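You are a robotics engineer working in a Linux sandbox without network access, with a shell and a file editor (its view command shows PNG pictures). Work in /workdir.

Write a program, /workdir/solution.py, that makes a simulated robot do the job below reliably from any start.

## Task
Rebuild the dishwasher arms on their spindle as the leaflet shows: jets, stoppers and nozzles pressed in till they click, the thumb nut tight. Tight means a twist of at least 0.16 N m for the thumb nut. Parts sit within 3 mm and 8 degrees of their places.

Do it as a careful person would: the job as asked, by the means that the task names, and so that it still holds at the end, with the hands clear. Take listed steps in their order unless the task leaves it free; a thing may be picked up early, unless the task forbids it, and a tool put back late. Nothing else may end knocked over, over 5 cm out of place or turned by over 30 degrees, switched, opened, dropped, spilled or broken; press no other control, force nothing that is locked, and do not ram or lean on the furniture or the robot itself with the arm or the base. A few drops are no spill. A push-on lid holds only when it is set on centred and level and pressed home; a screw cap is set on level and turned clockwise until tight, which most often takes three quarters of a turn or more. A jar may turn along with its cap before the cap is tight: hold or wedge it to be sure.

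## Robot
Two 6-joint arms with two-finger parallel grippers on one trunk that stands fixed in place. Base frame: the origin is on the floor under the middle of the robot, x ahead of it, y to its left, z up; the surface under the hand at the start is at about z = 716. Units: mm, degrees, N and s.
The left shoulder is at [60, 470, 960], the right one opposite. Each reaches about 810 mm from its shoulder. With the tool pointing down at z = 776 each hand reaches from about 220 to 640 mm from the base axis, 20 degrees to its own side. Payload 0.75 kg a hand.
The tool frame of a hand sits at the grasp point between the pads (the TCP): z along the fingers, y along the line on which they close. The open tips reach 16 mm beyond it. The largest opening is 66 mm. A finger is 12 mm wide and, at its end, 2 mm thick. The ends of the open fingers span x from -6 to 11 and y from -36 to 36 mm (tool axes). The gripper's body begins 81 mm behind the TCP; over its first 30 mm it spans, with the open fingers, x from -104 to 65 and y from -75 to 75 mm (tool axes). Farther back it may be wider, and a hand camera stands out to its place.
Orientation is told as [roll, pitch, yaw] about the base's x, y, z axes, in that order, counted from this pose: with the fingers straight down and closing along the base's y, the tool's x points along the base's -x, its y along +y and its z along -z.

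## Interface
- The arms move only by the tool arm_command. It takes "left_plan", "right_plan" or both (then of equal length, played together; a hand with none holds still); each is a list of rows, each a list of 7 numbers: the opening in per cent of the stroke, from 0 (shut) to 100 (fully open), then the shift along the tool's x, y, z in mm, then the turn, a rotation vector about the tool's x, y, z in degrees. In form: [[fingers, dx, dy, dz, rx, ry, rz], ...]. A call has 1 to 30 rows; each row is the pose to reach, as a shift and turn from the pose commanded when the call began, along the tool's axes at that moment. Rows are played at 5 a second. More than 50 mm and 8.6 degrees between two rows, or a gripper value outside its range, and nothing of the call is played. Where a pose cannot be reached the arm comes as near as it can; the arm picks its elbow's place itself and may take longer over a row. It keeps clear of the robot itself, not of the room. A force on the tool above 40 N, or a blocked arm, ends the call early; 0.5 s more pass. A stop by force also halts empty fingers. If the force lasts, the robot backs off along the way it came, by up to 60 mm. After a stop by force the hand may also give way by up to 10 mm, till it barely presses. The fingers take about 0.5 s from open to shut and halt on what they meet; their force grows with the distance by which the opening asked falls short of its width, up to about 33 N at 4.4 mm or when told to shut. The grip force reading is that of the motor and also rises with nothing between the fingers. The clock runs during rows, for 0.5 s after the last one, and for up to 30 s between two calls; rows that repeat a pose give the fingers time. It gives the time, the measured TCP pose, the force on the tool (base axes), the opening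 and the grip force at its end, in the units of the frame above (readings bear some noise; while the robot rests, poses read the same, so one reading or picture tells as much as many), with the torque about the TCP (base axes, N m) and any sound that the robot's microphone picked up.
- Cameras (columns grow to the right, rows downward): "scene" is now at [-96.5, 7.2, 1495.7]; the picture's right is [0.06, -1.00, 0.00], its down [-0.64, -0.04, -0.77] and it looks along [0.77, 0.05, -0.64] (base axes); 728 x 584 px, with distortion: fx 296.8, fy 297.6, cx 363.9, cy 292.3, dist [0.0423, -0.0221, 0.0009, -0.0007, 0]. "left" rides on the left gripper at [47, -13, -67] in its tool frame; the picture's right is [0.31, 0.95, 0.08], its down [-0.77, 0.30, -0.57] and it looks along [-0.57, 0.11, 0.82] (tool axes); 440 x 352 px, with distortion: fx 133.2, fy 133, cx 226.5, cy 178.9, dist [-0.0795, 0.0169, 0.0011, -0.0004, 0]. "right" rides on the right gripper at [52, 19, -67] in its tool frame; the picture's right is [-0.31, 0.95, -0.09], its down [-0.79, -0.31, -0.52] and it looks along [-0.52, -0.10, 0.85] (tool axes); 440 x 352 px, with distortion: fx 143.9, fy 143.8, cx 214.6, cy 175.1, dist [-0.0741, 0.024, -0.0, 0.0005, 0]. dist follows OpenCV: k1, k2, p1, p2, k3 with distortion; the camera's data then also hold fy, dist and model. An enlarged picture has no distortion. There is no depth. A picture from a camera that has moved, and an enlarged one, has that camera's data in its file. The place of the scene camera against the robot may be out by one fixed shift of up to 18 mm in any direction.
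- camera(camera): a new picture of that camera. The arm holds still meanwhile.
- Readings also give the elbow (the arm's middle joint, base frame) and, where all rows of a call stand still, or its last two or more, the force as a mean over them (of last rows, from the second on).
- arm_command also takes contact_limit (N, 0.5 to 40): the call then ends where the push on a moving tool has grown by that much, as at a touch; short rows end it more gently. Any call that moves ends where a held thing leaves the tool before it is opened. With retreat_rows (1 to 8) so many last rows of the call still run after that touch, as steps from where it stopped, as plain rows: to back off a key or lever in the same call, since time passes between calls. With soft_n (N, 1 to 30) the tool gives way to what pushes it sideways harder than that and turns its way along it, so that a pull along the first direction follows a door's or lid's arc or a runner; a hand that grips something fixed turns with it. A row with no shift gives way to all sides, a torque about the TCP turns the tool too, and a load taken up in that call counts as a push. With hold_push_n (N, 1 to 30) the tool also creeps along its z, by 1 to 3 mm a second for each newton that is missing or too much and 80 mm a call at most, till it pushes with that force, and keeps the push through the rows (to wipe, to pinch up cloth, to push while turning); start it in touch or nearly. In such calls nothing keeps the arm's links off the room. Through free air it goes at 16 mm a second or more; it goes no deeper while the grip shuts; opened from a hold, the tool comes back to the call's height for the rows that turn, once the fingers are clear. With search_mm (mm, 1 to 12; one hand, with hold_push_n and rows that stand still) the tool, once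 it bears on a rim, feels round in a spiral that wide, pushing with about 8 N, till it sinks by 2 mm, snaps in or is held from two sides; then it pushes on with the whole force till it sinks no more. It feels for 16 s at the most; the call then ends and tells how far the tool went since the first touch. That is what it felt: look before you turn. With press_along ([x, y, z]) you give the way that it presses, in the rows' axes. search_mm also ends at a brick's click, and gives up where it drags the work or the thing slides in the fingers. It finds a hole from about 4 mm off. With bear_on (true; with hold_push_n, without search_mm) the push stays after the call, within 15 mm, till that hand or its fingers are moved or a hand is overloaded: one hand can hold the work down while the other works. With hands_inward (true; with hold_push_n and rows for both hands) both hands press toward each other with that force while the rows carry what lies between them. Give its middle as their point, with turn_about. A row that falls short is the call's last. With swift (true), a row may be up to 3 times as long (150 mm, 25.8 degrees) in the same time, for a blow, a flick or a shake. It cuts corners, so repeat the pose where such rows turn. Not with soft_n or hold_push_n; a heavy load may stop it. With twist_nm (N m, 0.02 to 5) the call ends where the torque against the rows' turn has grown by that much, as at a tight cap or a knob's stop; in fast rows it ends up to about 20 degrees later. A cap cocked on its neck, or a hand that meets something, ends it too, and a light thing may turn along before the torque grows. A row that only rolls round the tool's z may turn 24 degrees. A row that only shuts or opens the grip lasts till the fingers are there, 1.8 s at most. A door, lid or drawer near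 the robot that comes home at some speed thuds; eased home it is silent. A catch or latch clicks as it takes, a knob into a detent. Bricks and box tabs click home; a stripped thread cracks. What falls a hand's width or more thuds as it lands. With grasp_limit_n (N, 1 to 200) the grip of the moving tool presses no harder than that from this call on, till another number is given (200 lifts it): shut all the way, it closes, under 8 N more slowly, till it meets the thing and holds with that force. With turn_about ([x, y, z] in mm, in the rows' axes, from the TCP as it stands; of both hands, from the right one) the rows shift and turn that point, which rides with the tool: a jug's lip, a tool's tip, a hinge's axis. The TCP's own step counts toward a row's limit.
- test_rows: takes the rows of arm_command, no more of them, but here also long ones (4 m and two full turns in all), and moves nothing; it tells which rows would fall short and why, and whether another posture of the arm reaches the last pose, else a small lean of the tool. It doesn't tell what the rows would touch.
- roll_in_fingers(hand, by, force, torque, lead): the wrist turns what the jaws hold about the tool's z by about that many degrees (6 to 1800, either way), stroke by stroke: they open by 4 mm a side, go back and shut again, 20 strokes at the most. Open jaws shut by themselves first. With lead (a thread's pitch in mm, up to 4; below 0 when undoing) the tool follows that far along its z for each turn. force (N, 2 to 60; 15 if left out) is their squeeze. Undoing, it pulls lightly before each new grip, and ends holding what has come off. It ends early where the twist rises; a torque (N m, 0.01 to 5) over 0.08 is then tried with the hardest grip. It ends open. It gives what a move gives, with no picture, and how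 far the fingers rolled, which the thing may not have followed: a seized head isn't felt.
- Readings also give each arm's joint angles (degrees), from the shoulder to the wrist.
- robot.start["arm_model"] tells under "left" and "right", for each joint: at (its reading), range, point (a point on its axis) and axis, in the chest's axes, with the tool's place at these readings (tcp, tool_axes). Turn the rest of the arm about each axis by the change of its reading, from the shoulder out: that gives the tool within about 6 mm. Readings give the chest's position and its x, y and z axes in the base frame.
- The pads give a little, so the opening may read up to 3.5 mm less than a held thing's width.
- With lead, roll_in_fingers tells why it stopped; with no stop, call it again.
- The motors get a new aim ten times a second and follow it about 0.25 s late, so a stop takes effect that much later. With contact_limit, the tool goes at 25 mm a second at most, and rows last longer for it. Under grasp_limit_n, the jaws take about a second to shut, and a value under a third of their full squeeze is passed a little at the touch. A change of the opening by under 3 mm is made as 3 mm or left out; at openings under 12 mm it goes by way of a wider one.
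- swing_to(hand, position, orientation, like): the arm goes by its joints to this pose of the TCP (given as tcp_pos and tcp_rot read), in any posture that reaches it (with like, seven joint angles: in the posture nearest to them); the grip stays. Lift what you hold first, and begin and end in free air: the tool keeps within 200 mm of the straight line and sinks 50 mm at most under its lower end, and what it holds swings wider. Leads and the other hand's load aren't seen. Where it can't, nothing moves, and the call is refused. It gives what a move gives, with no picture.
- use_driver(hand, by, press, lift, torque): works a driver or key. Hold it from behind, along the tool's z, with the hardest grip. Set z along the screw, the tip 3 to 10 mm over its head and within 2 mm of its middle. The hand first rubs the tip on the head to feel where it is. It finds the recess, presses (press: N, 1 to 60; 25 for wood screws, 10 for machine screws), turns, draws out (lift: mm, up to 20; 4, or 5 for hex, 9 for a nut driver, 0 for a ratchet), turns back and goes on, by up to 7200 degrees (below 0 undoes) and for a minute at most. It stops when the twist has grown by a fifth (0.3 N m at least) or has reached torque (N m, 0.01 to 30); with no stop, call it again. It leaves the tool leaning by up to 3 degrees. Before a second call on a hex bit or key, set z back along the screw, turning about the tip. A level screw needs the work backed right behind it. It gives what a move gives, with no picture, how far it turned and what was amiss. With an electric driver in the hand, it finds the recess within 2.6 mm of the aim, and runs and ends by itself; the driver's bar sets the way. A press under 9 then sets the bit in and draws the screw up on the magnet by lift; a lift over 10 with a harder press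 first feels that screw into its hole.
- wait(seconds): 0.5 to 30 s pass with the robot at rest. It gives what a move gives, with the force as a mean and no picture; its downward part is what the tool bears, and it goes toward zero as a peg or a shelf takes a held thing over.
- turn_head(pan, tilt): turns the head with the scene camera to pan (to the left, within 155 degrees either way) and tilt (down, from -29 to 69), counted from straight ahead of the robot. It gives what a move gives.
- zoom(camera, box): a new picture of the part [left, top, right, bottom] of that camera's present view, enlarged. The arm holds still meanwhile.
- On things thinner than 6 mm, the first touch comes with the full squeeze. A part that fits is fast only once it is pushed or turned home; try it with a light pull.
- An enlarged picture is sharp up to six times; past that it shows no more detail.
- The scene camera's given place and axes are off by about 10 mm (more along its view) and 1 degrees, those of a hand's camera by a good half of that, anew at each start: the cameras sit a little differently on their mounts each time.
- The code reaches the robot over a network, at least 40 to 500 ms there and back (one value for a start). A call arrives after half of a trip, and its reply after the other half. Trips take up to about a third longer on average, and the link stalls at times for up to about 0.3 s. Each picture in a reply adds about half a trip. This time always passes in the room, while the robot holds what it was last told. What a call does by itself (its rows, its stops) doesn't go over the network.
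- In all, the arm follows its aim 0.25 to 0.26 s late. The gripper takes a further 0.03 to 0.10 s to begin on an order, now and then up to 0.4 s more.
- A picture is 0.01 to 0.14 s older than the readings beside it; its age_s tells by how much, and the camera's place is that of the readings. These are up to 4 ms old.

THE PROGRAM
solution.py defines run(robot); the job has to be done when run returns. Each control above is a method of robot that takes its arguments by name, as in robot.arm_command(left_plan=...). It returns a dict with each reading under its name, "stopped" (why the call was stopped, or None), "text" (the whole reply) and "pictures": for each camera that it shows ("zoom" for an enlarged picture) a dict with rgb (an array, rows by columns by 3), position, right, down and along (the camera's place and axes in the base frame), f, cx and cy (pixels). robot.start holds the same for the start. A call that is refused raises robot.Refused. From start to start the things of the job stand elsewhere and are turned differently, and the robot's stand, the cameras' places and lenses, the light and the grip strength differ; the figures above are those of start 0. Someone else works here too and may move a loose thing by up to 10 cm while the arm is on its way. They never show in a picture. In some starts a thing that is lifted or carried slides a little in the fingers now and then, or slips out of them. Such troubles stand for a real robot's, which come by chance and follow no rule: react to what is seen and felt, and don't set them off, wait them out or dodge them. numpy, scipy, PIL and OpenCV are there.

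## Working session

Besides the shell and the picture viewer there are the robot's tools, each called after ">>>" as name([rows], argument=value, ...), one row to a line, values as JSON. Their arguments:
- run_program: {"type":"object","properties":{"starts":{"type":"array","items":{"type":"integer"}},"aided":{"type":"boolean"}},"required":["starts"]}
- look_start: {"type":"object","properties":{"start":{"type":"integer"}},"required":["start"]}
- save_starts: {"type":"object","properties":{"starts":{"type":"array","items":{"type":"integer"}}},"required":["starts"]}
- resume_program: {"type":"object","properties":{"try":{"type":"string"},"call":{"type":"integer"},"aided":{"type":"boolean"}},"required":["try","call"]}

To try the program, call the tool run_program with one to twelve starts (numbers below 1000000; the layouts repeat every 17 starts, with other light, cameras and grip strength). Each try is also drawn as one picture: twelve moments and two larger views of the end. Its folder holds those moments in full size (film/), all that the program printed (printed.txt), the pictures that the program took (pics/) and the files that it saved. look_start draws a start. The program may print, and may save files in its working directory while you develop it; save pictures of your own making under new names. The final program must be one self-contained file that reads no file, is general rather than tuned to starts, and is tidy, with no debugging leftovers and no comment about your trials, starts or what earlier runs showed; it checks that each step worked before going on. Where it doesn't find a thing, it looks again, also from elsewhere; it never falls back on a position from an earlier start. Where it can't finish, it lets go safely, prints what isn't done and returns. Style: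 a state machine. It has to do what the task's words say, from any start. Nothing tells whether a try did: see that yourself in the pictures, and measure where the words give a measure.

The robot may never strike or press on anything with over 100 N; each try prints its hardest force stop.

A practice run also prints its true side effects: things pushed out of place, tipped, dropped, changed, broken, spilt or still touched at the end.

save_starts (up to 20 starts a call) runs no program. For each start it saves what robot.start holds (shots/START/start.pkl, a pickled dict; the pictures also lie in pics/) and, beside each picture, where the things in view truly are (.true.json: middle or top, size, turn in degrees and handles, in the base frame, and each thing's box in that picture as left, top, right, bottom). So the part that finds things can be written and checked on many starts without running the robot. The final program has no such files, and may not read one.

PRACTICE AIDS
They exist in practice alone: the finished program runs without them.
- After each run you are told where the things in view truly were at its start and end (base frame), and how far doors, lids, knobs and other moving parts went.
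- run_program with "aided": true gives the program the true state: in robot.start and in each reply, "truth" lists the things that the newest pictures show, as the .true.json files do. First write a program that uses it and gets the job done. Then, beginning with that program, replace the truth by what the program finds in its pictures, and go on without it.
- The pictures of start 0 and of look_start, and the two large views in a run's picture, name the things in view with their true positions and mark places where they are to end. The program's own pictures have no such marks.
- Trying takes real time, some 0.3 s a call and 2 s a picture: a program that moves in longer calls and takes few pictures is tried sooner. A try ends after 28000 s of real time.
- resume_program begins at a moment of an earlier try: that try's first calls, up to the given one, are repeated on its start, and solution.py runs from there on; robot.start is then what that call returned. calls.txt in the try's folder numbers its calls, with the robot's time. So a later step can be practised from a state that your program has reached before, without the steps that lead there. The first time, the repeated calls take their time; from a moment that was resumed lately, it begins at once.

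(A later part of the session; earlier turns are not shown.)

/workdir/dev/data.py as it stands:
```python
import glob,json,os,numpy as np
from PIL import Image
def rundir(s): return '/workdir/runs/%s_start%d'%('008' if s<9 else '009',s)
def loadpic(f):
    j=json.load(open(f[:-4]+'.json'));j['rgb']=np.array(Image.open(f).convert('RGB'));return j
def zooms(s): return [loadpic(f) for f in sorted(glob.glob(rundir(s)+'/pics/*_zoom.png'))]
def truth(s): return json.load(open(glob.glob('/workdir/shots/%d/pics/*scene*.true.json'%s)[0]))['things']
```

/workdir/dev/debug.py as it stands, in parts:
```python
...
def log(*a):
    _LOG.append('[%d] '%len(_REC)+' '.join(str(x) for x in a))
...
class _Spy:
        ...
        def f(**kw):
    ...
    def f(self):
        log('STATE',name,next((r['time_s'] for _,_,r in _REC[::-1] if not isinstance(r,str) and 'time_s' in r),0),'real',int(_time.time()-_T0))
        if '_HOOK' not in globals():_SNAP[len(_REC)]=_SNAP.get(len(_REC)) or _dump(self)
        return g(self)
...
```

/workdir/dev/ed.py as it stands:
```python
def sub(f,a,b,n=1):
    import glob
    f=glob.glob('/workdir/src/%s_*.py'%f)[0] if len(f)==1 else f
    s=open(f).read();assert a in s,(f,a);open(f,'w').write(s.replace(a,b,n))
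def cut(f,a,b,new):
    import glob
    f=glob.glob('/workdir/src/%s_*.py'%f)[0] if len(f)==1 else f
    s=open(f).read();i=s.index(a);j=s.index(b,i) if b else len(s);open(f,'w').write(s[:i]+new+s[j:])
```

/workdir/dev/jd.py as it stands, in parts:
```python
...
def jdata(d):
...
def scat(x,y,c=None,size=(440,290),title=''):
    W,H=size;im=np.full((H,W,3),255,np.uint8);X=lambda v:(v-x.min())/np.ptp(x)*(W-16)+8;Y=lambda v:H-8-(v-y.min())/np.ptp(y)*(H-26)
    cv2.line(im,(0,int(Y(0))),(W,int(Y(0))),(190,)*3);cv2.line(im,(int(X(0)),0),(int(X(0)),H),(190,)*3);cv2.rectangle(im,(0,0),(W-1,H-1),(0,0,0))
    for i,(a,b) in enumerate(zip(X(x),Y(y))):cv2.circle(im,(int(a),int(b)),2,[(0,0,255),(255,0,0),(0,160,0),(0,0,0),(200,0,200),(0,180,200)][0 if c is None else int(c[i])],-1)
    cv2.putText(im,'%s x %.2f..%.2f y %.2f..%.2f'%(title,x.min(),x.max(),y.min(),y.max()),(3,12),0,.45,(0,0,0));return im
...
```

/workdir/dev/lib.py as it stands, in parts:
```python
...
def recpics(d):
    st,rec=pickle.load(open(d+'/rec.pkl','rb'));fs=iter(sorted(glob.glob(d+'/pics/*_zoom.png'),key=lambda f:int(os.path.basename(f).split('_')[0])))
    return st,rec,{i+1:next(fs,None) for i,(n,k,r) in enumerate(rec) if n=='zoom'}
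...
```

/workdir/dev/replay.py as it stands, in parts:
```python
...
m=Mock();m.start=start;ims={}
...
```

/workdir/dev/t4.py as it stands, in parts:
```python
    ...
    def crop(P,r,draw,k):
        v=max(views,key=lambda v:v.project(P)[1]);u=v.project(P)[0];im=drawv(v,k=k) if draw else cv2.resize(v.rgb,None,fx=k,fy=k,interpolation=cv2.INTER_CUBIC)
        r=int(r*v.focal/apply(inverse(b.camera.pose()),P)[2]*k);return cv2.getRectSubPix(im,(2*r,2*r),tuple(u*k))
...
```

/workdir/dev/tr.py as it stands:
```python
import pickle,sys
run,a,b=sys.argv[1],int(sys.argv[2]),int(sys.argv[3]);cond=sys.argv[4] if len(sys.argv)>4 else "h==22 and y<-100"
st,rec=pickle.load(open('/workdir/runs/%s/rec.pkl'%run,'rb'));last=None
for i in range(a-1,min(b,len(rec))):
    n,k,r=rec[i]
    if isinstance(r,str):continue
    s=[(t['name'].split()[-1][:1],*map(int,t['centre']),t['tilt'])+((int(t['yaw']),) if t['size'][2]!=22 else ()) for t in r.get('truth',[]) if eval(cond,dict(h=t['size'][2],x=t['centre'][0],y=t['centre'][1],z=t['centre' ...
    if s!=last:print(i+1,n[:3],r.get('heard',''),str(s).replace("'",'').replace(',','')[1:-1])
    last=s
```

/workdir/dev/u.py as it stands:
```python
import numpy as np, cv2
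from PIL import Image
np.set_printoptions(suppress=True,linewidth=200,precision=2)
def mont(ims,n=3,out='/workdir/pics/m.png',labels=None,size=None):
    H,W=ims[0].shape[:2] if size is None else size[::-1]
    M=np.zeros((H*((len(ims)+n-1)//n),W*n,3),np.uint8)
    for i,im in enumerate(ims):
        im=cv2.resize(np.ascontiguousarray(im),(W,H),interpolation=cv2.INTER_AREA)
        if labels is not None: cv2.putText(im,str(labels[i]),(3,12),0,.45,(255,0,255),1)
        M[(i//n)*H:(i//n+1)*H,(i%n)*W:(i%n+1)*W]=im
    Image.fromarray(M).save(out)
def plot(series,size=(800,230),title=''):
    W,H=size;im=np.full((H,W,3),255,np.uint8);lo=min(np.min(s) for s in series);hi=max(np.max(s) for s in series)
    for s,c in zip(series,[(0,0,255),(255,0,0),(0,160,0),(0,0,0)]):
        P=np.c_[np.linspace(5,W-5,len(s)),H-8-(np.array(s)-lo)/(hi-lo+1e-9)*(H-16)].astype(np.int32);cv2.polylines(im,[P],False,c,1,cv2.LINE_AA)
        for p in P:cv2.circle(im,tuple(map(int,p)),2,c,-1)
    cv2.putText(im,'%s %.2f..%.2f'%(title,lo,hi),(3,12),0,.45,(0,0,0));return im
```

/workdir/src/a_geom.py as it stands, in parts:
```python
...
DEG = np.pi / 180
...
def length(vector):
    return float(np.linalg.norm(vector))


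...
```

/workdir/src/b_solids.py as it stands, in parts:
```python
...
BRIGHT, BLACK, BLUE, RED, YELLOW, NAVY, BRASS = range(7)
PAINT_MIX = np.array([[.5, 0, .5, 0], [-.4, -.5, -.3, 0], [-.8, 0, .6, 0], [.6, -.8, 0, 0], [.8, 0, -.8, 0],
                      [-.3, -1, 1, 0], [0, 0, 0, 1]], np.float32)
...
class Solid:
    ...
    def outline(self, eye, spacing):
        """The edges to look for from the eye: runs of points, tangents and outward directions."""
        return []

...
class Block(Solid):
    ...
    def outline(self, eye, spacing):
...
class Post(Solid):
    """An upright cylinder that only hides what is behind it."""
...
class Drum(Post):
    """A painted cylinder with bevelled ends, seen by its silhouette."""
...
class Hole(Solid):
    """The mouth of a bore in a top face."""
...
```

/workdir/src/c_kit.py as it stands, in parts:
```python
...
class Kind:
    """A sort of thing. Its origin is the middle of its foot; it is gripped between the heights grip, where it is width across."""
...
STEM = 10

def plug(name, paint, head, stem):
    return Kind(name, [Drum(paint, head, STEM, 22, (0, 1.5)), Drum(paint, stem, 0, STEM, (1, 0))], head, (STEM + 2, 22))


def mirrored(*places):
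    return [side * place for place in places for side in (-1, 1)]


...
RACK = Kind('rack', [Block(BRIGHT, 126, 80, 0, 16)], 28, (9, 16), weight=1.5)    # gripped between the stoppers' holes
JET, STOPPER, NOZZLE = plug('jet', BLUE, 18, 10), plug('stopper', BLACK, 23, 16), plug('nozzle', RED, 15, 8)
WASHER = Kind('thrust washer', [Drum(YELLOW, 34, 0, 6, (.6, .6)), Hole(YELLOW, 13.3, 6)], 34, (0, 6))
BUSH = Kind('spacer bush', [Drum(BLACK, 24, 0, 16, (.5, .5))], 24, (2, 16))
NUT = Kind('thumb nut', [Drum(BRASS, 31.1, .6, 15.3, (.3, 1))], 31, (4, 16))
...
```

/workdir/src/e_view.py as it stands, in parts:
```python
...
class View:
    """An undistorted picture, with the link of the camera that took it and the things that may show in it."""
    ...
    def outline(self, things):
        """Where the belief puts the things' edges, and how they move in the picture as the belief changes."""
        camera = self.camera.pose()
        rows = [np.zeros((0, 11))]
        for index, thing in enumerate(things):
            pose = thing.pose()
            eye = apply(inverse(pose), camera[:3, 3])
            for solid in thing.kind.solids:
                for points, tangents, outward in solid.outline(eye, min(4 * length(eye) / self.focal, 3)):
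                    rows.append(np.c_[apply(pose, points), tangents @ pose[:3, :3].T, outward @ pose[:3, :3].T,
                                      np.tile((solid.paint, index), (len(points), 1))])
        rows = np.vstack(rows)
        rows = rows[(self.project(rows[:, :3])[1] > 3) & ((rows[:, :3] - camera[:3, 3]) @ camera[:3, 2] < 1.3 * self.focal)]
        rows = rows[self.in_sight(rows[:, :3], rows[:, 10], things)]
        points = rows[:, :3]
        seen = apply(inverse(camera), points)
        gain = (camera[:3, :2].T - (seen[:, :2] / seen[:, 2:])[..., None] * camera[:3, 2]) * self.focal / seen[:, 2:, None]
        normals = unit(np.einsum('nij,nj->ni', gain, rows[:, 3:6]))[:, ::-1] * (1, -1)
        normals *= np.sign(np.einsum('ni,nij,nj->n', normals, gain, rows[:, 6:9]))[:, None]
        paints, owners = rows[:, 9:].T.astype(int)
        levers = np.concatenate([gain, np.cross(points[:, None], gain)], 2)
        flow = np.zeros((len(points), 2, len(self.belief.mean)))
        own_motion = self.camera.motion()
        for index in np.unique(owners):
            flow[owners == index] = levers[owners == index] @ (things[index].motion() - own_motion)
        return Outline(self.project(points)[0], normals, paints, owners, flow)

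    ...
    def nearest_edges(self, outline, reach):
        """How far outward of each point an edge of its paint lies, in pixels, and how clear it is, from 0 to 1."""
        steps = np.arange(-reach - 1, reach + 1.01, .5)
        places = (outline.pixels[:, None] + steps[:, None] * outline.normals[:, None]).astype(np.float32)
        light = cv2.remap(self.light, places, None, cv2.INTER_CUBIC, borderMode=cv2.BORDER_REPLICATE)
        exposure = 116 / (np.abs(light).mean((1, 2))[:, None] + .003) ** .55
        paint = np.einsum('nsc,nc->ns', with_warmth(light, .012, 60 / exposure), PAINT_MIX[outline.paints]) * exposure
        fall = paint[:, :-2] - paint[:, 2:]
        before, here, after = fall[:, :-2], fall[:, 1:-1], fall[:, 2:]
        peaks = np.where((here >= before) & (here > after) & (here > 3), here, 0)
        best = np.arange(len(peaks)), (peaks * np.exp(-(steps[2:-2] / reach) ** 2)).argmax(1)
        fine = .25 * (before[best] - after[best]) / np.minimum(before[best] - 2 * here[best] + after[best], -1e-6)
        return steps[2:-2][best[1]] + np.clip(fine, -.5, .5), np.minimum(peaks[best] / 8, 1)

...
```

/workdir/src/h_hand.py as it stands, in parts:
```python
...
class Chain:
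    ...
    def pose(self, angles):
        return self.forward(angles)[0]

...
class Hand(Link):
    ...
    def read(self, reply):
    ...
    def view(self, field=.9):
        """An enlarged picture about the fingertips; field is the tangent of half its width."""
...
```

```bash
cd /workdir; python3 dev/tr.py 040_start16 134 147 "name=='wash arm'"; python3 dev/tr.py 040_start3 134 147 "name=='wash arm'"; python3 dev/tr.py 040_start5 216 231 "name=='wash arm' or (name[-1]=='r' and h==22 and z>760)"; cat > dev/t15.py <<'EOF'
from lib import *
import matplotlib;matplotlib.use('Agg');import matplotlib.pyplot as plt
EOF
python3 -c "import matplotlib" ; cat dev/jd2.py | head -30
```

```text
134 arm  (a 482 -104 857 2 -84)
135 zoo  (a 482 -104 857 3 -84)
136 arm  (a 480 -103 853 2 -85)
138 arm  (a 480 -102 851 2 -85)
140 arm  (a 480 -102 851 1 -85)
142 arm  (a 475 -103 847 2 -85)
143 arm  (a 475 -103 846 2 -85)
144 arm  (a 475 -102 846 1 -84)
145 arm  (a 476 -102 846 1 -84)
146 arm  (a 476 -101 844 1 -84)
147 arm  (a 476 -101 843 1 -84)
134 arm  (a 413 -98 844 3 92)
136 arm  (a 413 -97 844 3 92)
139 zoo  (a 413 -97 844 4 92)
140 arm  (a 406 -94 842 3 92)
141 arm  (a 406 -94 841 3 92)
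142 arm  (a 406 -94 838 3 92)
144 arm  (a 407 -94 836 3 92)
145 arm  (a 407 -94 836 4 92)
216 arm  (a 466 -155 776 0 -94) (s 452 -329 798 3)
218 arm  (a 466 -155 776 0 -94) (s 451 -328 795 3)
219 arm  (a 466 -155 776 1 -94) (s 451 -328 792 3)
220 arm  (a 466 -156 777 2 -94) (s 452 -328 789 3)
221 arm  (a 466 -156 777 3 -94) (s 453 -328 787 3)
222 arm  (a 466 -156 777 3 -93) (s 454 -328 787 3)
223 arm  (a 466 -156 777 3 -93) (s 455 -328 787 2)
224 arm  (a 466 -156 777 3 -92) (s 456 -328 786 2)
225 arm  (a 466 -156 777 3 -93) (s 454 -328 786 2)
226 arm  (a 466 -156 777 3 -94) (s 451 -328 786 2)
227 arm  (a 466 -156 777 3 -95) (s 450 -328 785 3)
228 arm  (a 466 -156 777 3 -95) (s 449 -328 785 3)
229 arm  (a 466 -156 777 3 -95) (s 448 -328 785 3)
230 arm  (a 466 -156 777 3 -96) (s 447 -328 785 4)
231 arm  (a 466 -156 777 3 -96) (s 447 -327 785 4)
from jd import *
d,a,b=sys.argv[1],int(sys.argv[2]),int(sys.argv[3])
st,rec=pickle.load(open('/workdir/runs/%s/rec.pkl'%d,'rb'))
for x in jdata(d):
    if a<=x['i']<=b:
        c=Chain(st['arm_model'][x['h']],st['chest position'])
        _,pl,ax=c.forward(x['q']*DEG);t=np.cross(ax,pl[4]-pl[:-1])[:3]/1000@x['F']
        print(x['i'],x['q'][[1,2,4]].round(1),'dc',x['dc'][[1,2,4]].round(1),'e',x['e'][[1,2,4]].round(1),'t',t[1:].round(1),'%.0f'%length(x['F']))Traceback (most recent call last):
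  File "<string>", line 1, in <module>
    import matplotlib
ModuleNotFoundError: No module named 'matplotlib'
```

```bash
cd /workdir; cat dev/pic.py dev/replay.py dev/jd.py; cd dev; time python3 pic.py 040_start5 217
```

```text
from lib import *
st,rec,f=recpics('/workdir/runs/'+sys.argv[1]);n=list(map(int,sys.argv[2:]))
mont([np.array(Image.open(f[i]).convert('RGB')) for i in n],min(len(n),3),labels=n,size=(440,352) if len(n)>2 else (660,528))
# replay.py rundir [calls to draw...]: runs solution.py against the recorded replies
import os;os.environ['OPENBLAS_NUM_THREADS']='1'
import sys,pickle,glob,json
from u import *
import lib
d=sys.argv[1];d=d if d[0]=='/' else '/workdir/runs/'+d
start,rec=pickle.load(open(d+'/rec.pkl','rb'));want=[int(a) for a in sys.argv[2:]]
files={n:iter(sorted((f for f in glob.glob(d+'/pics/*_%s.png'%n) if '/000_' not in f),key=lambda f:int(os.path.basename(f).split('_')[0]))) for n in('zoom','scene','left','right')}
class End(BaseException):pass
class Mock:
    class Refused(Exception):pass
    i=0
    def __getattr__(s,n):
        def f(**kw):
            if s.i>=len(rec) or (want and s.i>=max(want)):raise End()
            m,k,r=rec[s.i];s.i+=1
            if m!=n:print('diverged at',s.i,m,n);raise End()
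            if isinstance(r,str):raise s.Refused(r)
            for c,p in r['pictures'].items():p['rgb']=np.array(Image.open(next(files[c])).convert('RGB'))
            return r
        return f
m=Mock();m.start=start;ims={}
def hook(view,sc):
    if m.i in want:ims[m.i]=lib.drawv(view)
G={'_HOOK':hook};exec(compile(open(os.environ.get('SOL','/workdir/solution.py')).read(),'solution.py','exec'),G)
if os.environ.get('PRE'):exec(open(os.environ['PRE']).read(),G)
try:G['run'](m)
except End:pass
open('/tmp/replay.txt','w').write('\n'.join(G['_LOG'])+'\n')
if ims:n=len(ims);mont(list(ims.values()),min(n,3),labels=list(ims),size=(880,702) if n<3 else (587,468))
from lib import *
def rd(r,h):return frame(r[h+'_tcp_pos'],Rotation.from_euler('xyz',r[h+'_tcp_rot'],degrees=True).as_matrix()@FINGERS_DOWN)
def jdata(d):
    st,rec=pickle.load(open('/workdir/runs/'+d+'/rec.pkl','rb'));out=[];aim={};prev={}
    ch={h:Chain(st['arm_model'][h],st['chest position']) for h in('left','right')}
    for i,(n,k,r) in enumerate(rec):
        if isinstance(r,str):continue
        if n=='swing_to':
            h=k['hand'];aim[h]=frame(k['position'],Rotation.from_euler('xyz',k['orientation'],degrees=True).as_matrix()@FINGERS_DOWN);prev[h]=ch[h].angles(rd(r,h))
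        if n=='arm_command':
            h='left' if 'left_plan' in k else 'right'
            if h not in aim:continue
            if r['stopped'] or 'hold_push_n' in k:del aim[h];continue
            rows=np.array(k[h+'_plan']);a0=aim[h];aim[h]=a0@frame(rows[-1,1:4],turn(rows[-1,4:]*DEG))
            c=ch[h];q=c.angles(rd(r,h));qc=c.angles(aim[h]);_,pl,ax=c.forward(q)
            J=np.c_[np.cross(ax,pl[-1]-pl[:-1])/1000,ax];tau=J@np.r_[r[h+'_wrist_force'],r[h+'_ft_torque']]
            out.append(dict(i=i+1,h=h,q=q/DEG,e=(qc-q)/DEG,dq=(q-prev[h])/DEG,dc=(qc-c.angles(a0))/DEG,tau=tau,g=c.error_terms(q)[1]+USUAL_TORQUES,n=len(rows),w=r[h+'_gripper_width'],F=np.array(r[h+'_wrist_force'])));prev[h]=q
    return out
def scat(x,y,c=None,size=(440,290),title=''):
    W,H=size;im=np.full((H,W,3),255,np.uint8);X=lambda v:(v-x.min())/np.ptp(x)*(W-16)+8;Y=lambda v:H-8-(v-y.min())/np.ptp(y)*(H-26)
    cv2.line(im,(0,int(Y(0))),(W,int(Y(0))),(190,)*3);cv2.line(im,(int(X(0)),0),(int(X(0)),H),(190,)*3);cv2.rectangle(im,(0,0),(W-1,H-1),(0,0,0))
    for i,(a,b) in enumerate(zip(X(x),Y(y))):cv2.circle(im,(int(a),int(b)),2,[(0,0,255),(255,0,0),(0,160,0),(0,0,0),(200,0,200),(0,180,200)][0 if c is None else int(c[i])],-1)
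    cv2.putText(im,'%s x %.2f..%.2f y %.2f..%.2f'%(title,x.min(),x.max(),y.min(),y.max()),(3,12),0,.45,(0,0,0));return im
if __name__=='__main__':
    D=[[x for x in jdata(d) if x['h']=='right'] for d in('011_start1','011_start2')];c=np.concatenate([[i]*len(d) for i,d in enumerate(D)]);D=sum(D,[])
    A=lambda k:np.array([x[k] for x in D]);ims=[]
    for j in range(6):ims.append(scat(np.clip(A('dq')[:,j],-3,3),A('e')[:,j],c,title='e vs dq %d'%j))
    for j in range(6):ims.append(scat(A('tau')[:,j],A('e')[:,j],c,title='e vs tau %d'%j))
    mont(ims,3)
real	0m0.597s
user	0m0.663s
sys	0m0.067s
```

```bash
cd /workdir/dev; sed -i "s#os.environ.get('SOL','/workdir/solution.py')#os.environ.get('SOL',d+'/solution.py')#" replay.py; cat u.py; time python3 replay.py 040_start5 217
```

```text
import numpy as np, cv2
from PIL import Image
np.set_printoptions(suppress=True,linewidth=200,precision=2)
def mont(ims,n=3,out='/workdir/pics/m.png',labels=None,size=None):
    H,W=ims[0].shape[:2] if size is None else size[::-1]
    M=np.zeros((H*((len(ims)+n-1)//n),W*n,3),np.uint8)
    for i,im in enumerate(ims):
        im=cv2.resize(np.ascontiguousarray(im),(W,H),interpolation=cv2.INTER_AREA)
        if labels is not None: cv2.putText(im,str(labels[i]),(3,12),0,.45,(255,0,255),1)
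        M[(i//n)*H:(i//n+1)*H,(i%n)*W:(i%n+1)*W]=im
    Image.fromarray(M).save(out)
def plot(series,size=(800,230),title=''):
    W,H=size;im=np.full((H,W,3),255,np.uint8);lo=min(np.min(s) for s in series);hi=max(np.max(s) for s in series)
    for s,c in zip(series,[(0,0,255),(255,0,0),(0,160,0),(0,0,0)]):
        P=np.c_[np.linspace(5,W-5,len(s)),H-8-(np.array(s)-lo)/(hi-lo+1e-9)*(H-16)].astype(np.int32);cv2.polylines(im,[P],False,c,1,cv2.LINE_AA)
        for p in P:cv2.circle(im,tuple(map(int,p)),2,c,-1)
    cv2.putText(im,'%s %.2f..%.2f'%(title,lo,hi),(3,12),0,.45,(0,0,0));return im
real	0m21.546s
user	0m21.310s
sys	0m0.288s
```

View /tmp/m.png

```text
The path /tmp/m.png does not exist. Please provide a valid path.
```

View /workdir/pics/m.png

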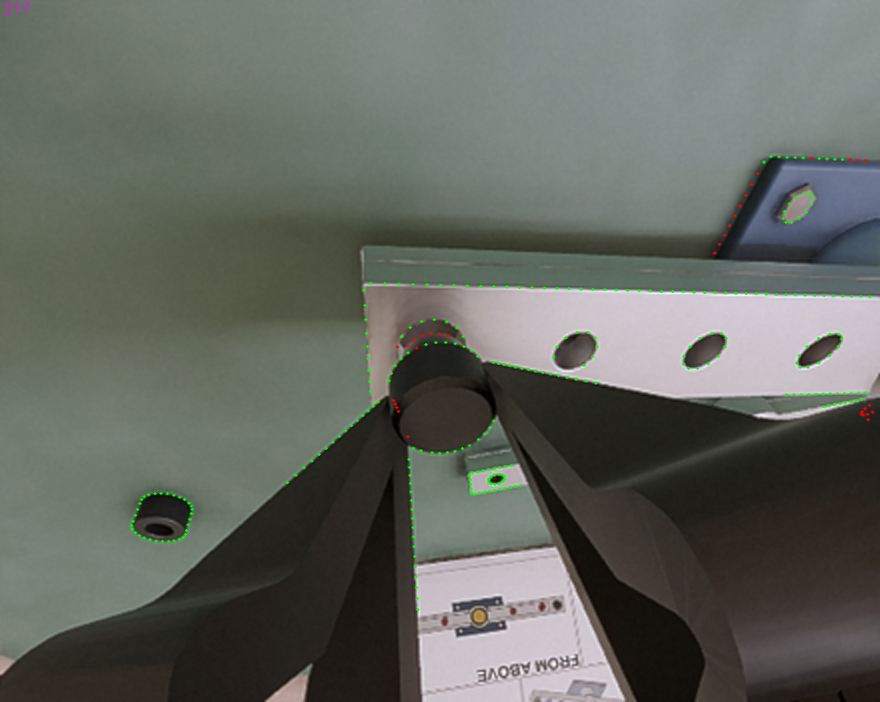

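```bash
cd /workdir/dev; cat > crop.py <<'EOF'
from lib import *
# crop.py x y half RUN:n ...
x,y,h=map(int,sys.argv[1:4]);ims=[]
for a in sys.argv[4:]:
    d,n=a.split(':');st,rec,f=recpics('/workdir/runs/'+d);im=np.array(Image.open(f[int(n)]).convert('RGB'))[y-h:y+h,x-h:x+h]
    ims.append(cv2.resize((255*(im/255)**.65).astype(np.uint8),(320,320),interpolation=cv2.INTER_CUBIC))
mont(ims,min(len(ims),4),labels=sys.argv[4:])
EOF
grep -h "stage 3 " ../runs/040_start1/log.txt | cut -c1-5 | tr '\n' ' '; echo; grep -h "stage 3 " ../runs/040_start8/log.txt | cut -c1-5 | tr '\n' ' '; echo; ./lg 040_start8 203 222 'see\|->'; ./lg 040_start8 344 360 'see\|->'; ./lg 040_start8 168 172;  ./lg 040_start8 646 650
```

```text
[38]  [54]  [72]  [90]  [124] [141] [171] [189] [214] [232] [251] [268] [296] [312] [330] 
[38]  [54]  [72]  [90]  [123] [139] [168] [192] [210] [237] [261] [279] [305] [329] [347] [376] [406] [446] [462] [514] [538] [590] [616] 
[204] stage 28 [0.3 1.7 1.7]
[206] stage 17 [-0.5 1.4 1.3]
[208] stage 9 [-0.9 0.2 0.2]
[210] stage 3 [-0.6 -0.5 1.]
[210] held [0.75 -0.1 26.37] [0.07 0.06 -1.]
[211] sink 11 [-0.1 -0.3 11.7] -0.9
[212] sink 8 [-0.2 -0. 8.6] -0.6
[213] sink 5 [-0.1 0.2 5.3] 0.9
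[214] sink 2 [0.3 -0.1 1.5] -0.6
[215] sink -1 [-1.2 -0.1 -1.3] -1.7
[216] sink -4 [-1.3 0.1 -2.7] 3.2
[217] sink -7 [-0.7 -0. -3.1] 4.8
[218] push 5 [-0.5 -0. -3.2] [1.2 0.8 7.9]
[219] push 10 [-1.1 -0.1 -3.3] [0.9 1.4 10.6]
[220] push 15 [-2.2 -0.3 -4.2] [-12. -4.4 13.6]
[221] push 20 [-2.4 -0.3 -4.6] [-9.9 -2.2 18.2]
[222] push 25 [-2.5 -0.4 -6.] [-14.2 -4.4 20.8]
[222] RES pressed 25 [-2.5 -0.4 -6.] snap
[345] stage 9 [-0.1 0.3 0.2]
[347] stage 3 [-0.1 0.7 0.1]
[347] held [0.49 -0.51 26.2] [0.1 0.08 -0.99]
[348] sink 10 [-2.1 -0.5 6.9] -3.8
[349] sink 7 [-2.9 -0.8 4.4] 2.4
[350] sink 4 [-1.9 -0.4 2.5] 0.0
[351] sink 1 [-1.3 -0.6 1.7] 2.8
[352] sink -2 [-0.6 -0.6 0.2] 5.1
[353] sink -5 [0.5 -0.6 0.] 7.7
[354] sink -8 [2. -0.5 -0.2] 10.6
[355] push 5 [1.8 -0.5 -0.] [-16.9 -10.9 8.8]
[356] push 10 [1.8 -0.5 -0.2] [2.8 0.7 14.5]
[357] push 15 [1.7 -0.5 -0.6] [3.4 0.2 18.4]
[358] push 20 [1.7 -0.6 -0.7] [5.7 2.4 21.2]
[359] push 25 [1.7 -0.6 -0.9] [17.6 10.2 27.8]
[360] push 30 [1.8 -0.6 -1.] [8.5 4.2 27.1]
[360] RES pressed 30 [1.8 -0.6 -1.] snap
[168] see rack:100 spac:100 jet:100 jet:82 nozz:91 cam [0.3 0.1 0. 0. 0. 0.]
[168] stage 3 [0.8 0.2 0.5]
[169] r 1 [44 1 0 7] -> [442.4 -420.8 761.6] F [4 -1 6] w 29.2 
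[169] final [-0.6 0.9 0.4]
[170] r 2 [0 0 0 0] {'grasp_limit_n': 6.0} -> [441.8 -421.2 760.1] F [4 -1 5] w 16.8 
[171] r 2 [0 0 0 0] {'grasp_limit_n': 200.0} -> [441.3 -421.2 760.1] F [-5 -2 4] w 16.4 
[172] see rack:90 nozz:98 nozz:89 cam [-0. 0. 0.4 -0. 0. -0.]
[172] TROUBLE the jet is not where it was
[172] STATE recover 201.8 real 227
[646] wait r {'seconds': 5.0} -> [378.1 -109.8 770.4] F [-2 -2 -20] w 16.2 
[647] see spin:64 rack:100 jet:85 jet:59 stop:64 stop:83 nozz:87 cam [0.1 0.1 0. -0. -0.1 -0.]
[647] pull 7.8 0.2 7.8 [-2. -2. -20.] [7 0 0 0 45 45 45 1 46 17]
[648] r 1 [0 0 0 -1] -> [378.1 -109.8 770.7] F [-1 -1 -22] w 16.2 
[649] wait r {'seconds': 5.0} -> [384.2 -103.6 788.5] F [-1 -1 -7] w 16.2 
[650] see spin:62 wash:94 rack:100 thru:0 jet:53 jet:62 stop:57 stop:67 nozz:100 cam [-0.2 0. 0.3 -0. 0.1 -0.]
[650] see jet:50 cam [0. 0. 0. 0. 0. 0.]
[650] TROUBLE the jet is not where it was
[650] STATE recover 844.5 real 1185
```

```bash
cd /workdir/dev; python3 crop.py 220 190 55 040_start5:217 040_start1:189 040_start1:268 040_start8:172 040_start8:210 040_start8:347 040_start8:514 040_start8:590
```

```text
(no output)
```

View /workdir/pics/m.png

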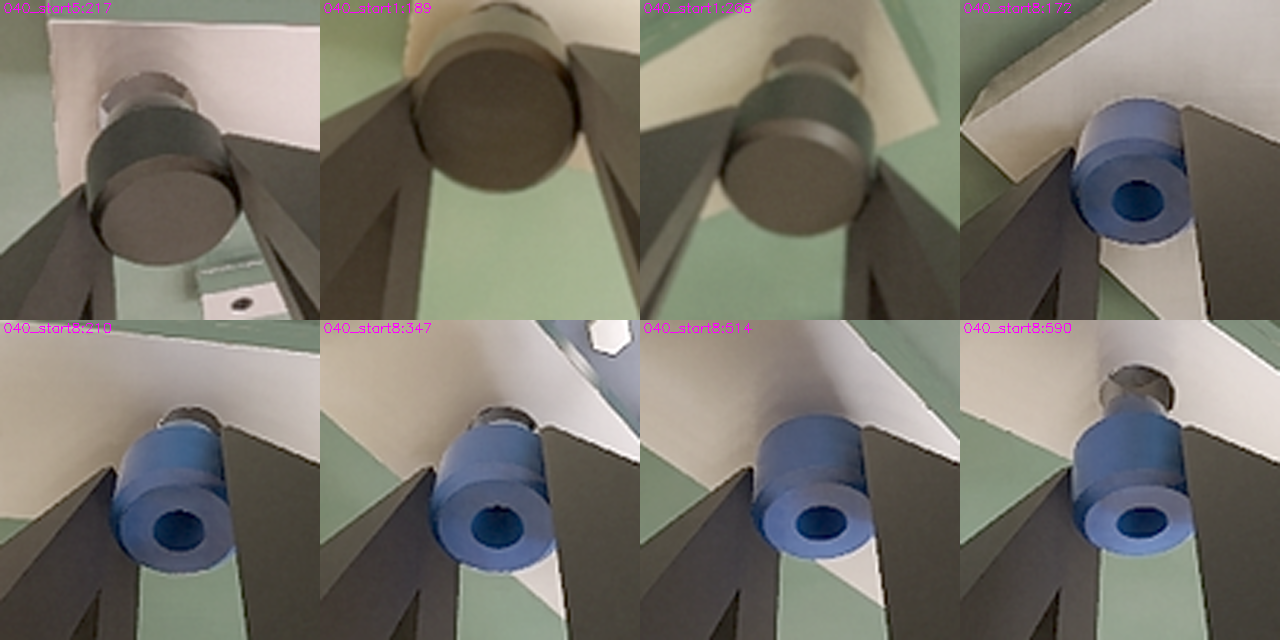

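```bash
cd /workdir/dev; cat > jd2.py <<'EOF'
from jd import *
d,a,b=sys.argv[1],int(sys.argv[2]),int(sys.argv[3])
f=lambda v:' '.join('%5.2f'%x for x in v)
for x in jdata(d):
    if a<=x['i']<=b:print(x['i'],'dc',f(x['dc'][:3]),'| dq',f(x['dq'][:5]),'| e',f(x['e'][:5]))
EOF
python3 jd2.py 040_start8 337 350; echo; python3 jd2.py 040_start8 201 214; echo; python3 jd2.py 040_start5 117 127; cat > t15.py <<'EOF'
from jd import *
D=[];c=[]
for k,d in enumerate(('040_start8','040_start1','040_start5')):
    L=open('/workdir/runs/%s/log.txt'%d).read().split('\n');S={int(l[1:l.index(']')])-1 for l in L if '  stage' in l}
    X=[x for x in jdata(d) if x['h']=='right' and x['i'] in S];D+=X;c+=[k]*len(X)
A=lambda k:np.array([x[k] for x in D]);ims=[]
for j in range(5):ims.append(scat(np.clip(A('dq')[:,j],-2,2),A('e')[:,j],c,size=(400,250),title='e vs dq %d'%j))
ims.append(scat(A('g')[:,1],A('e')[:,1],c,size=(400,250),title='e1 vs torque'))
mont(ims,3)
EOF
python3 t15.py
```

```text
337 dc 18.07  9.71 -27.29 | dq 17.83  7.42 -27.37 -0.21 22.37 | e  0.20 -0.00 -0.87 -0.01  0.01
338 dc  0.57 -0.09  2.54 | dq  0.50  0.28  1.71 -0.03 -2.27 | e  0.27 -0.37 -0.05 -0.15 -0.24
340 dc  0.08  1.69 -0.19 | dq  0.19  1.59  0.19  1.08 -0.21 | e  0.16 -0.27 -0.43  0.18  0.15
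342 dc  0.14  1.01  0.30 | dq  0.24  0.82  0.32  0.36 -0.35 | e  0.06 -0.08 -0.45  0.25  0.23
344 dc  0.13  0.80  0.25 | dq  0.09  0.99 -0.02  0.24 -0.01 | e  0.10 -0.27 -0.18  0.08 -0.06
346 dc  0.06  0.77 -0.12 | dq  0.14  0.66  0.04 -0.03 -0.26 | e  0.02 -0.16 -0.34  0.20  0.10
348 dc  0.03  0.60 -0.47 | dq  0.08  0.74 -0.00 -0.04  0.07 | e -0.03 -0.30 -0.80  0.15  0.41
349 dc -0.03  0.40 -0.13 | dq  0.00  0.29 -0.01  0.05  0.00 | e -0.06 -0.20 -0.92  0.09  0.15
350 dc -0.03  0.45 -0.25 | dq  0.03  0.43 -0.42 -0.14  0.02 | e -0.12 -0.18 -0.75  0.22 -0.07

201 dc  0.52  0.16  2.22 | dq  0.49  0.46  1.43  0.07 -2.20 | e  0.14 -0.51  0.03 -0.01 -0.15
203 dc -0.11  0.88  1.41 | dq  0.05  0.88  1.04  1.62 -1.24 | e -0.02 -0.52  0.41 -0.03 -0.38
205 dc -0.10  0.76  1.15 | dq  0.04  0.74  1.15  0.67 -1.34 | e -0.16 -0.50  0.40  0.07 -0.43
207 dc -0.13  0.58  0.82 | dq -0.07  0.42  1.21  0.41 -1.53 | e -0.21 -0.34  0.01  0.17 -0.07
209 dc -0.01  0.53  0.34 | dq -0.14  0.24  0.68  0.36 -0.88 | e -0.09 -0.05 -0.33  0.06  0.13
211 dc -0.01  0.43 -0.20 | dq -0.02  0.33 -0.04  0.12 -0.18 | e -0.09  0.05 -0.49  0.08  0.36
212 dc  0.01  0.31  0.08 | dq  0.03  0.32  0.08  0.03 -0.41 | e -0.11  0.04 -0.49  0.06  0.39
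213 dc  0.00  0.31  0.08 | dq  0.02  0.36  0.05  0.02 -0.41 | e -0.12 -0.02 -0.47  0.04  0.41
214 dc -0.01  0.30  0.09 | dq -0.05  0.43  0.03  0.02 -0.45 | e -0.08 -0.14 -0.41  0.03  0.48

117 dc  0.44  0.27  1.95 | dq  0.16  0.48  1.68  0.95 -1.88 | e  0.13 -0.35 -0.17  0.15 -0.23
119 dc  0.20  0.25  2.23 | dq  0.23  0.43  2.13  0.89 -2.10 | e  0.10 -0.53 -0.07  0.35 -0.07
121 dc  0.19  0.45  1.27 | dq  0.17 -0.01  1.58  0.95 -1.51 | e  0.12 -0.06 -0.39  0.31  0.10
123 dc  0.15  0.55  0.69 | dq  0.18  0.52  0.80  0.77 -1.02 | e  0.10 -0.03 -0.50  0.35  0.18
125 dc  0.06  0.56  0.25 | dq  0.08  0.62  0.49  0.56 -0.70 | e  0.08 -0.09 -0.74  0.37  0.31
127 dc  0.02  1.00 -0.48 | dq -0.02  0.95 -0.09  0.21  0.16 | e  0.12 -0.04 -1.13  0.59 -0.18
```

View /workdir/pics/m.png

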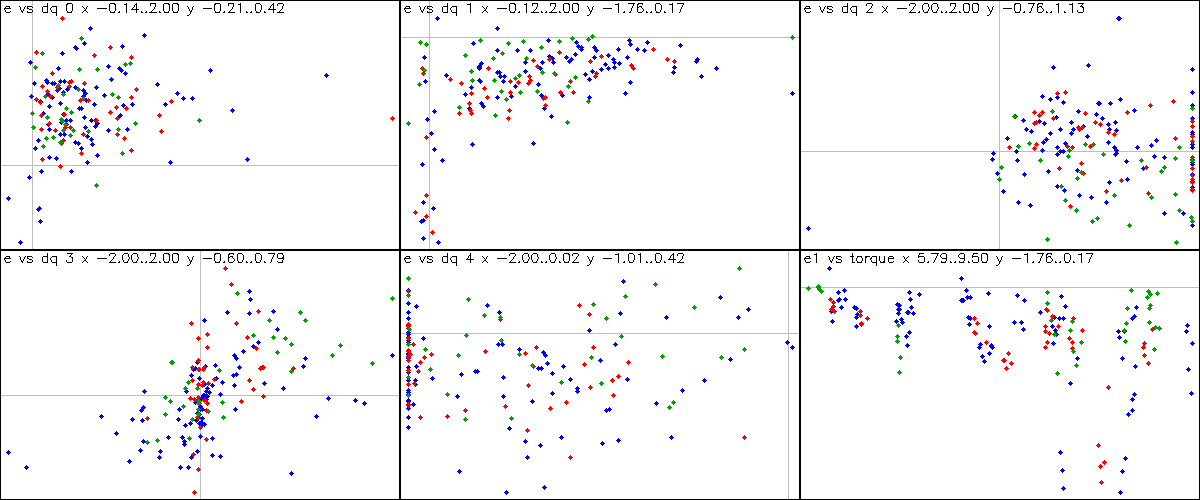

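```bash
cd /workdir/dev; cat > t16.py <<'EOF'
from jd import *
for k,d in enumerate(('040_start8','040_start1','040_start5')):
    L=open('/workdir/runs/%s/log.txt'%d).read().split('\n');S={int(l[1:l.index(']')])-1 for l in L if '  stage' in l}
    X=[x for x in jdata(d) if x['h']=='right' and x['i'] in S]
    for j in (0,1,2,4):
        Y=[x for x in X if x['dq'][j]*(-1 if j==4 else 1)>.12];q,e,g,dq=(np.array([x[k][j] for x in Y]) for k in('q','e','g','dq'));R=[]
        for N in np.arange(4,500,.5):
            A=np.c_[np.ones(len(q)),g,np.clip(dq,-2,2),np.sin(N*q*DEG),np.cos(N*q*DEG)];c=np.linalg.lstsq(A,e,rcond=None)[0];R.append((np.std(e-A@c),N,np.hypot(*c[3:]),np.arctan2(*c[3:])/DEG))
        print(d,j,len(q),'sd %.2f'%e.std(),np.array(min(R)))
EOF
python3 t16.py
```

```text
040_start8 0 71 sd 0.09 [  0.08 339.5    0.06 -22.67]
040_start8 1 79 sd 0.19 [  0.15  12.5    0.11 -83.75]
040_start8 2 88 sd 0.32 [  0.29 335.     0.17 126.9 ]
040_start8 4 93 sd 0.28 [  0.26 225.     0.12 -21.82]
040_start1 0 34 sd 0.09 [  0.07  43.     0.09 139.49]
040_start1 1 37 sd 0.16 [  0.08  17.5    0.16 108.13]
040_start1 2 44 sd 0.25 [  0.18 484.     0.18 128.7 ]
040_start1 4 45 sd 0.23 [  0.18 212.     0.16  69.97]
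040_start5 0 26 sd 0.09 [  0.06 244.     0.1   99.05]
040_start5 1 30 sd 0.22 [  0.15  18.     0.27 -29.23]
040_start5 2 33 sd 0.30 [   0.19  192.5     0.26 -170.37]
040_start5 4 35 sd 0.26 [   0.18   11.5     0.24 -147.13]
```

```bash
cd /workdir/dev; ./lg 040_start0 123 128; ./lg 040_start0 177 180; python3 tr.py 040_start0 120 130 "name=='wash arm'"; ./lg 040_start1 328 334;./lg 040_start1 345 346; python3 tr.py 040_start1 310 340 "name=='spacer bush'"; python3 replay.py 040_start0 124 128; cp ../pics/m.png /tmp/a.png; python3 replay.py 040_start1 330 346; python3 -c "
from u import *
mont([np.array(Image.open(f)) for f in('/tmp/a.png','../pics/m.png')],1,size=(1200,480))"
```

```text
[123] r 1 [89 5 2 4] -> [565.9 -92.1 745.4] F [5 2 4] w 58.6 
[124] see spin:39 wash:69 rins:42 rack:100 thru:64 jet:62 cam [-0. 0. 0.3 0. 0.1 0.]
[124] stage 3 [-0.3 0.5 0.3]
[125] r 2 [89 9 1 8] -> [563.0 -93.4 731.0] F [-4 -3 7] w 58.6 
[125] final [-2.4 -1. -2.3]
[126] r 2 [0 0 0 0] {'grasp_limit_n': 6.0} -> [562.5 -93.1 730.0] F [-11 -6 7] w 48.0 
[127] r 2 [0 0 0 0] {'grasp_limit_n': 200.0} -> [562.5 -93.1 730.0] F [-11 -6 6] w 47.7 
[128] see spin:25 wash:42 rins:61 rack:92 cam [0.2 -0.2 0.7 -0. -0.1 -0.]
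[128] see wash:47 cam [0. 0. 0. 0. 0. 0.]
[128] TROUBLE the wash arm is not where it was
[128] STATE recover 155.9 real 168
[177] see spin:65 wash:85 rins:92 cam [0. 0.1 0.2 0. 0.1 0.]
[177] stage 9 [-0.5 -0.1 -0.]
[178] r 1 [89 -3 -1 5] -> [563.1 -98.2 739.2] F [-4 -3 5] w 58.5 
[179] see spin:62 wash:77 rins:93 cam [-0.1 -0.2 -0.8 -0. 0.2 0.]
[179] stage 3 [-1.9 -0.4 -3.8]
[180] r 2 [89 -8 0 12] -> [561.1 -98.3 723.7] F [-22 -12 9] w 58.5 
[180] final [-3.5 -0.8 -3.7]
[180] TROUBLE the fingers did not get round the wash arm
120 zoo  (a 578 -95 729 0 -99)
126 arm  (a 575 -94 729 0 -99)
[328] see rack:100 spac:79 jet:90 jet:100 jet:99 jet:100 nozz:94 nozz:100 cam [0. 0.1 0.1 -0. 0. 0.]
[328] stage 9 [-0.7 -1.5 -1.7]
[329] r 1 [53 1 1 6] -> [277.0 0.4 748.6] F [-1 -3 5] w 34.3 
[330] see rack:100 spac:75 jet:99 jet:100 nozz:94 nozz:100 cam [0.1 -0. -0. -0. -0. -0.]
[330] stage 3 [-0.9 -1.3 -1.2]
[331] r 1 [53 0 1 10] -> [276.1 -0.2 737.9] F [-5 -12 5] w 34.3 
[331] final [-0.9 -2.4 -1.7]
[332] r 2 [0 0 0 0] {'grasp_limit_n': 6.0} -> [276.4 1.3 737.7] F [-6 -16 5] w 23.1 
[333] r 2 [0 0 0 0] {'grasp_limit_n': 200.0} -> [276.4 1.3 737.7] F [-3 -6 5] w 22.4 
[334] see rack:100 spac:54 jet:99 nozz:98 cam [-0. 0.1 0. -0. -0. 0.]
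[334] see spac:54 cam [0. 0. 0. 0. 0. 0.]
[334] TROUBLE the spacer bush is not where it was
[334] STATE recover 385.7 real 426
[345] r 2 [53 2 6 12] -> [290.9 7.2 789.8] F [2 4 5] w 33.6 
[346] see rack:100 spac:42 jet:100 jet:100 jet:100 nozz:100 cam [0.1 -0.3 -0.2 -0. -0.2 -0.]
[346] see spac:41 cam [0. 0. 0. 0. 0. 0.]
[346] TROUBLE the spacer bush is not where it was
[346] STATE recover 402.3 real 443
310 zoo  (b 279 -2 736 1 -151)
311 arm  (b 277 -1 731 1 -151)
312 zoo  (b 277 -1 730 1 -151)
313 arm  (b 277 -1 728 1 -151)
316 arm  (b 277 -1 728 0 -151)
332 arm  (b 276 -1 728 0 -151)
```

View /workdir/pics/m.png

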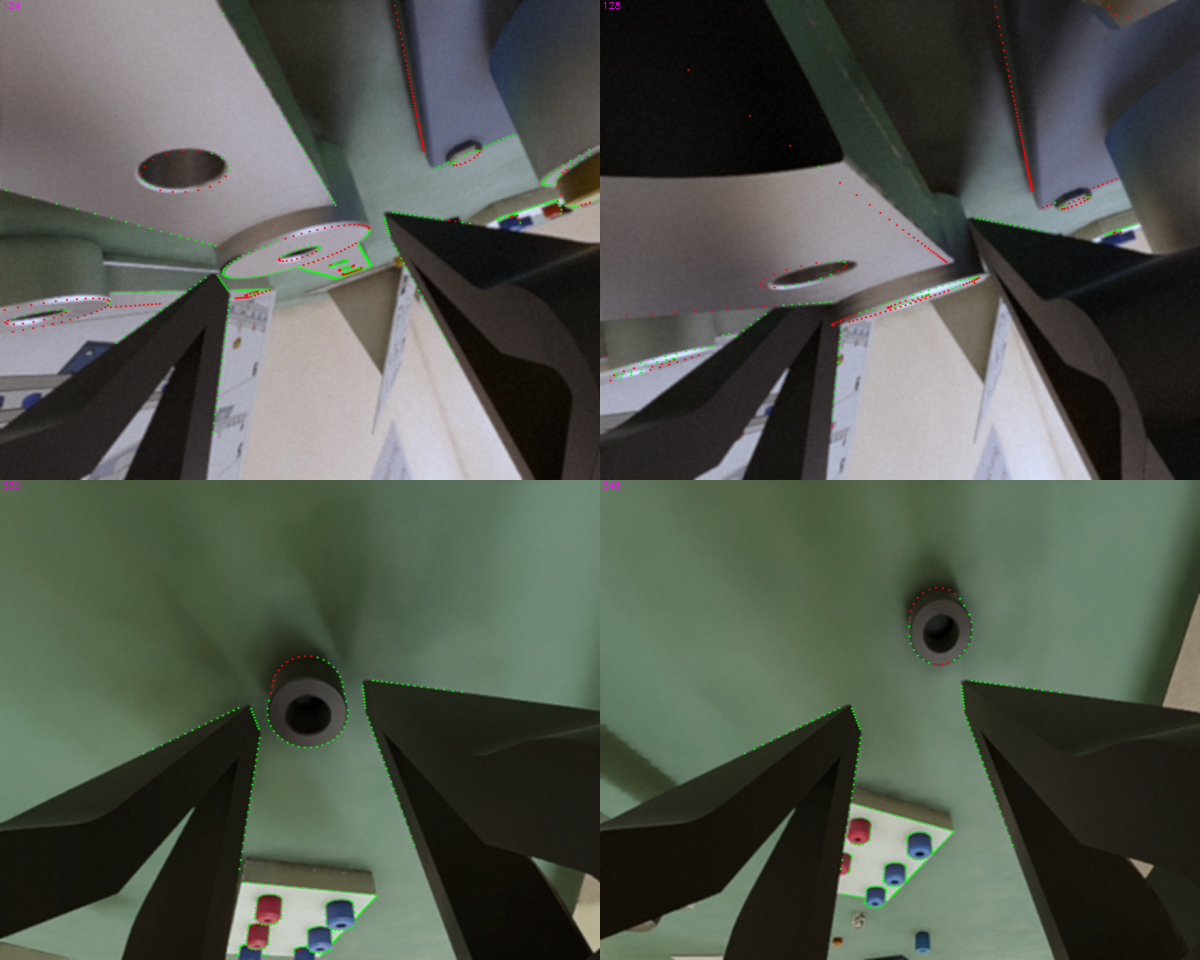

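```bash
cd /workdir; python3 - <<'EOF'
import sys;sys.path.insert(0,'dev')
from ed import *
cut('c','def plug(','def mirrored','''def plug(name, paint, head, stem, *bore):
    return Kind(name, [Drum(paint, head, STEM, 22, (0, 1.5)), Post(BRIGHT, stem, 0, STEM), *bore], head, (STEM + 2, 22))


''')
cut('c','JET, STOPPER, NOZZLE =','WASHER =','''JET = plug('jet', BLUE, 18, 10, Hole(BRIGHT, 6, 22))
STOPPER = plug('stopper', BLACK, 23, 16)
NOZZLE = plug('nozzle', RED, 15, 8, Hole(BRIGHT, 4, 22))
''')
sub('c',"(.5, .5))], 24","(.5, .5)), Hole(BRIGHT, 13.3, 16)], 24")
sub('b',"[-.4, -.5, -.3, 0]","[.2, -1.3, -.1, 0]")
sub('e',"min(4 * length(eye) / self.focal, 3)","min(length(eye) / self.focal * (4 if thing.kind.paint == BRIGHT else 2.5), 3)")
sub('e',"np.minimum(peaks[best] / 8, 1)","np.minimum(peaks[best] / 6, 1)")
EOF
cat > dev/pre1.py <<'EOF'
import glob,collections,atexit
for _f in 'bce':exec(open(glob.glob('/workdir/src/%s_*.py'%_f)[0]).read())
_absorb=View.absorb;View.absorb=_abs
_S=collections.defaultdict(list);_H0=_HOOK
def _HOOK(view,sc):
    _H0(view,sc)
    for t,v in sc.items():
        d=length(t.pose()[:3,3]-view.camera.pose()[:3,3])
        if t.kind in(JET,STOPPER,NOZZLE,BUSH,WASHER) and d<150:
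            _S[t.kind.name,'score'].append(v);full=t.kind.solids
            for i,s in enumerate(full):
                t.kind.solids=[s];o=view.outline([t])
                if len(o.pixels)>5 and v>.6:
                    e,c=view.nearest_edges(o,3);_S[t.kind.name,'off%d'%i].append((e*c).sum()/(c.sum()+1e-9)*d/view.focal);_S[t.kind.name,'clear%d'%i].append(c.mean())
            t.kind.solids=full
@atexit.register
def _end():
    for k in sorted({k[0] for k in _S}):print(k,len(_S[k,'score']),*['%s %s'%(n,np.percentile(_S[a,n],(2,50) if n=='score' else 50).round(2)) for a,n in sorted(_S) if a==k])
EOF
cd dev; (PRE=pre1.py python3 replay.py 040_start1 >/tmp/a.txt &  PRE=pre1.py python3 replay.py 040_start8 >/tmp/b.txt; PRE=pre1.py python3 replay.py 040_start5 >>/tmp/b.txt; wait); cat /tmp/a.txt /tmp/b.txt
```

```text
diverged at 203 zoom arm_command
jet 11 clear0 1.0 clear2 1.0 off0 -0.1 off2 -0.58 score [0.66 0.92]
nozzle 12 clear0 1.0 clear2 1.0 off0 -0.02 off2 -0.11 score [0.91 0.94]
stopper 19 clear0 1.0 off0 -0.05 score [0.55 0.89]
thrust washer 30 clear0 1.0 clear1 1.0 off0 -0.04 off1 0.07 score [0.64 0.94]
diverged at 174 arm_command zoom
jet 19 clear0 1.0 clear2 1.0 off0 -0.14 off2 -0.44 score [0.74 0.93]
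nozzle 17 clear0 0.99 clear2 1.0 off0 -0.08 off2 -0.12 score [0.93 0.95]
stopper 3 clear0 1.0 off0 -0.11 score [0.9  0.92]
thrust washer 30 clear0 1.0 clear1 1.0 off0 0.01 off1 0.06 score [0.68 0.97]
diverged at 182 arm_command zoom
jet 14 clear0 1.0 clear2 1.0 off0 -0.03 off2 -0.46 score [0.77 0.96]
nozzle 10 clear0 1.0 clear2 1.0 off0 0.03 off2 -0.08 score [0.96 1.  ]
thrust washer 24 clear0 1.0 clear1 1.0 off0 -0.01 off1 0.06 score [0.87 0.99]
```

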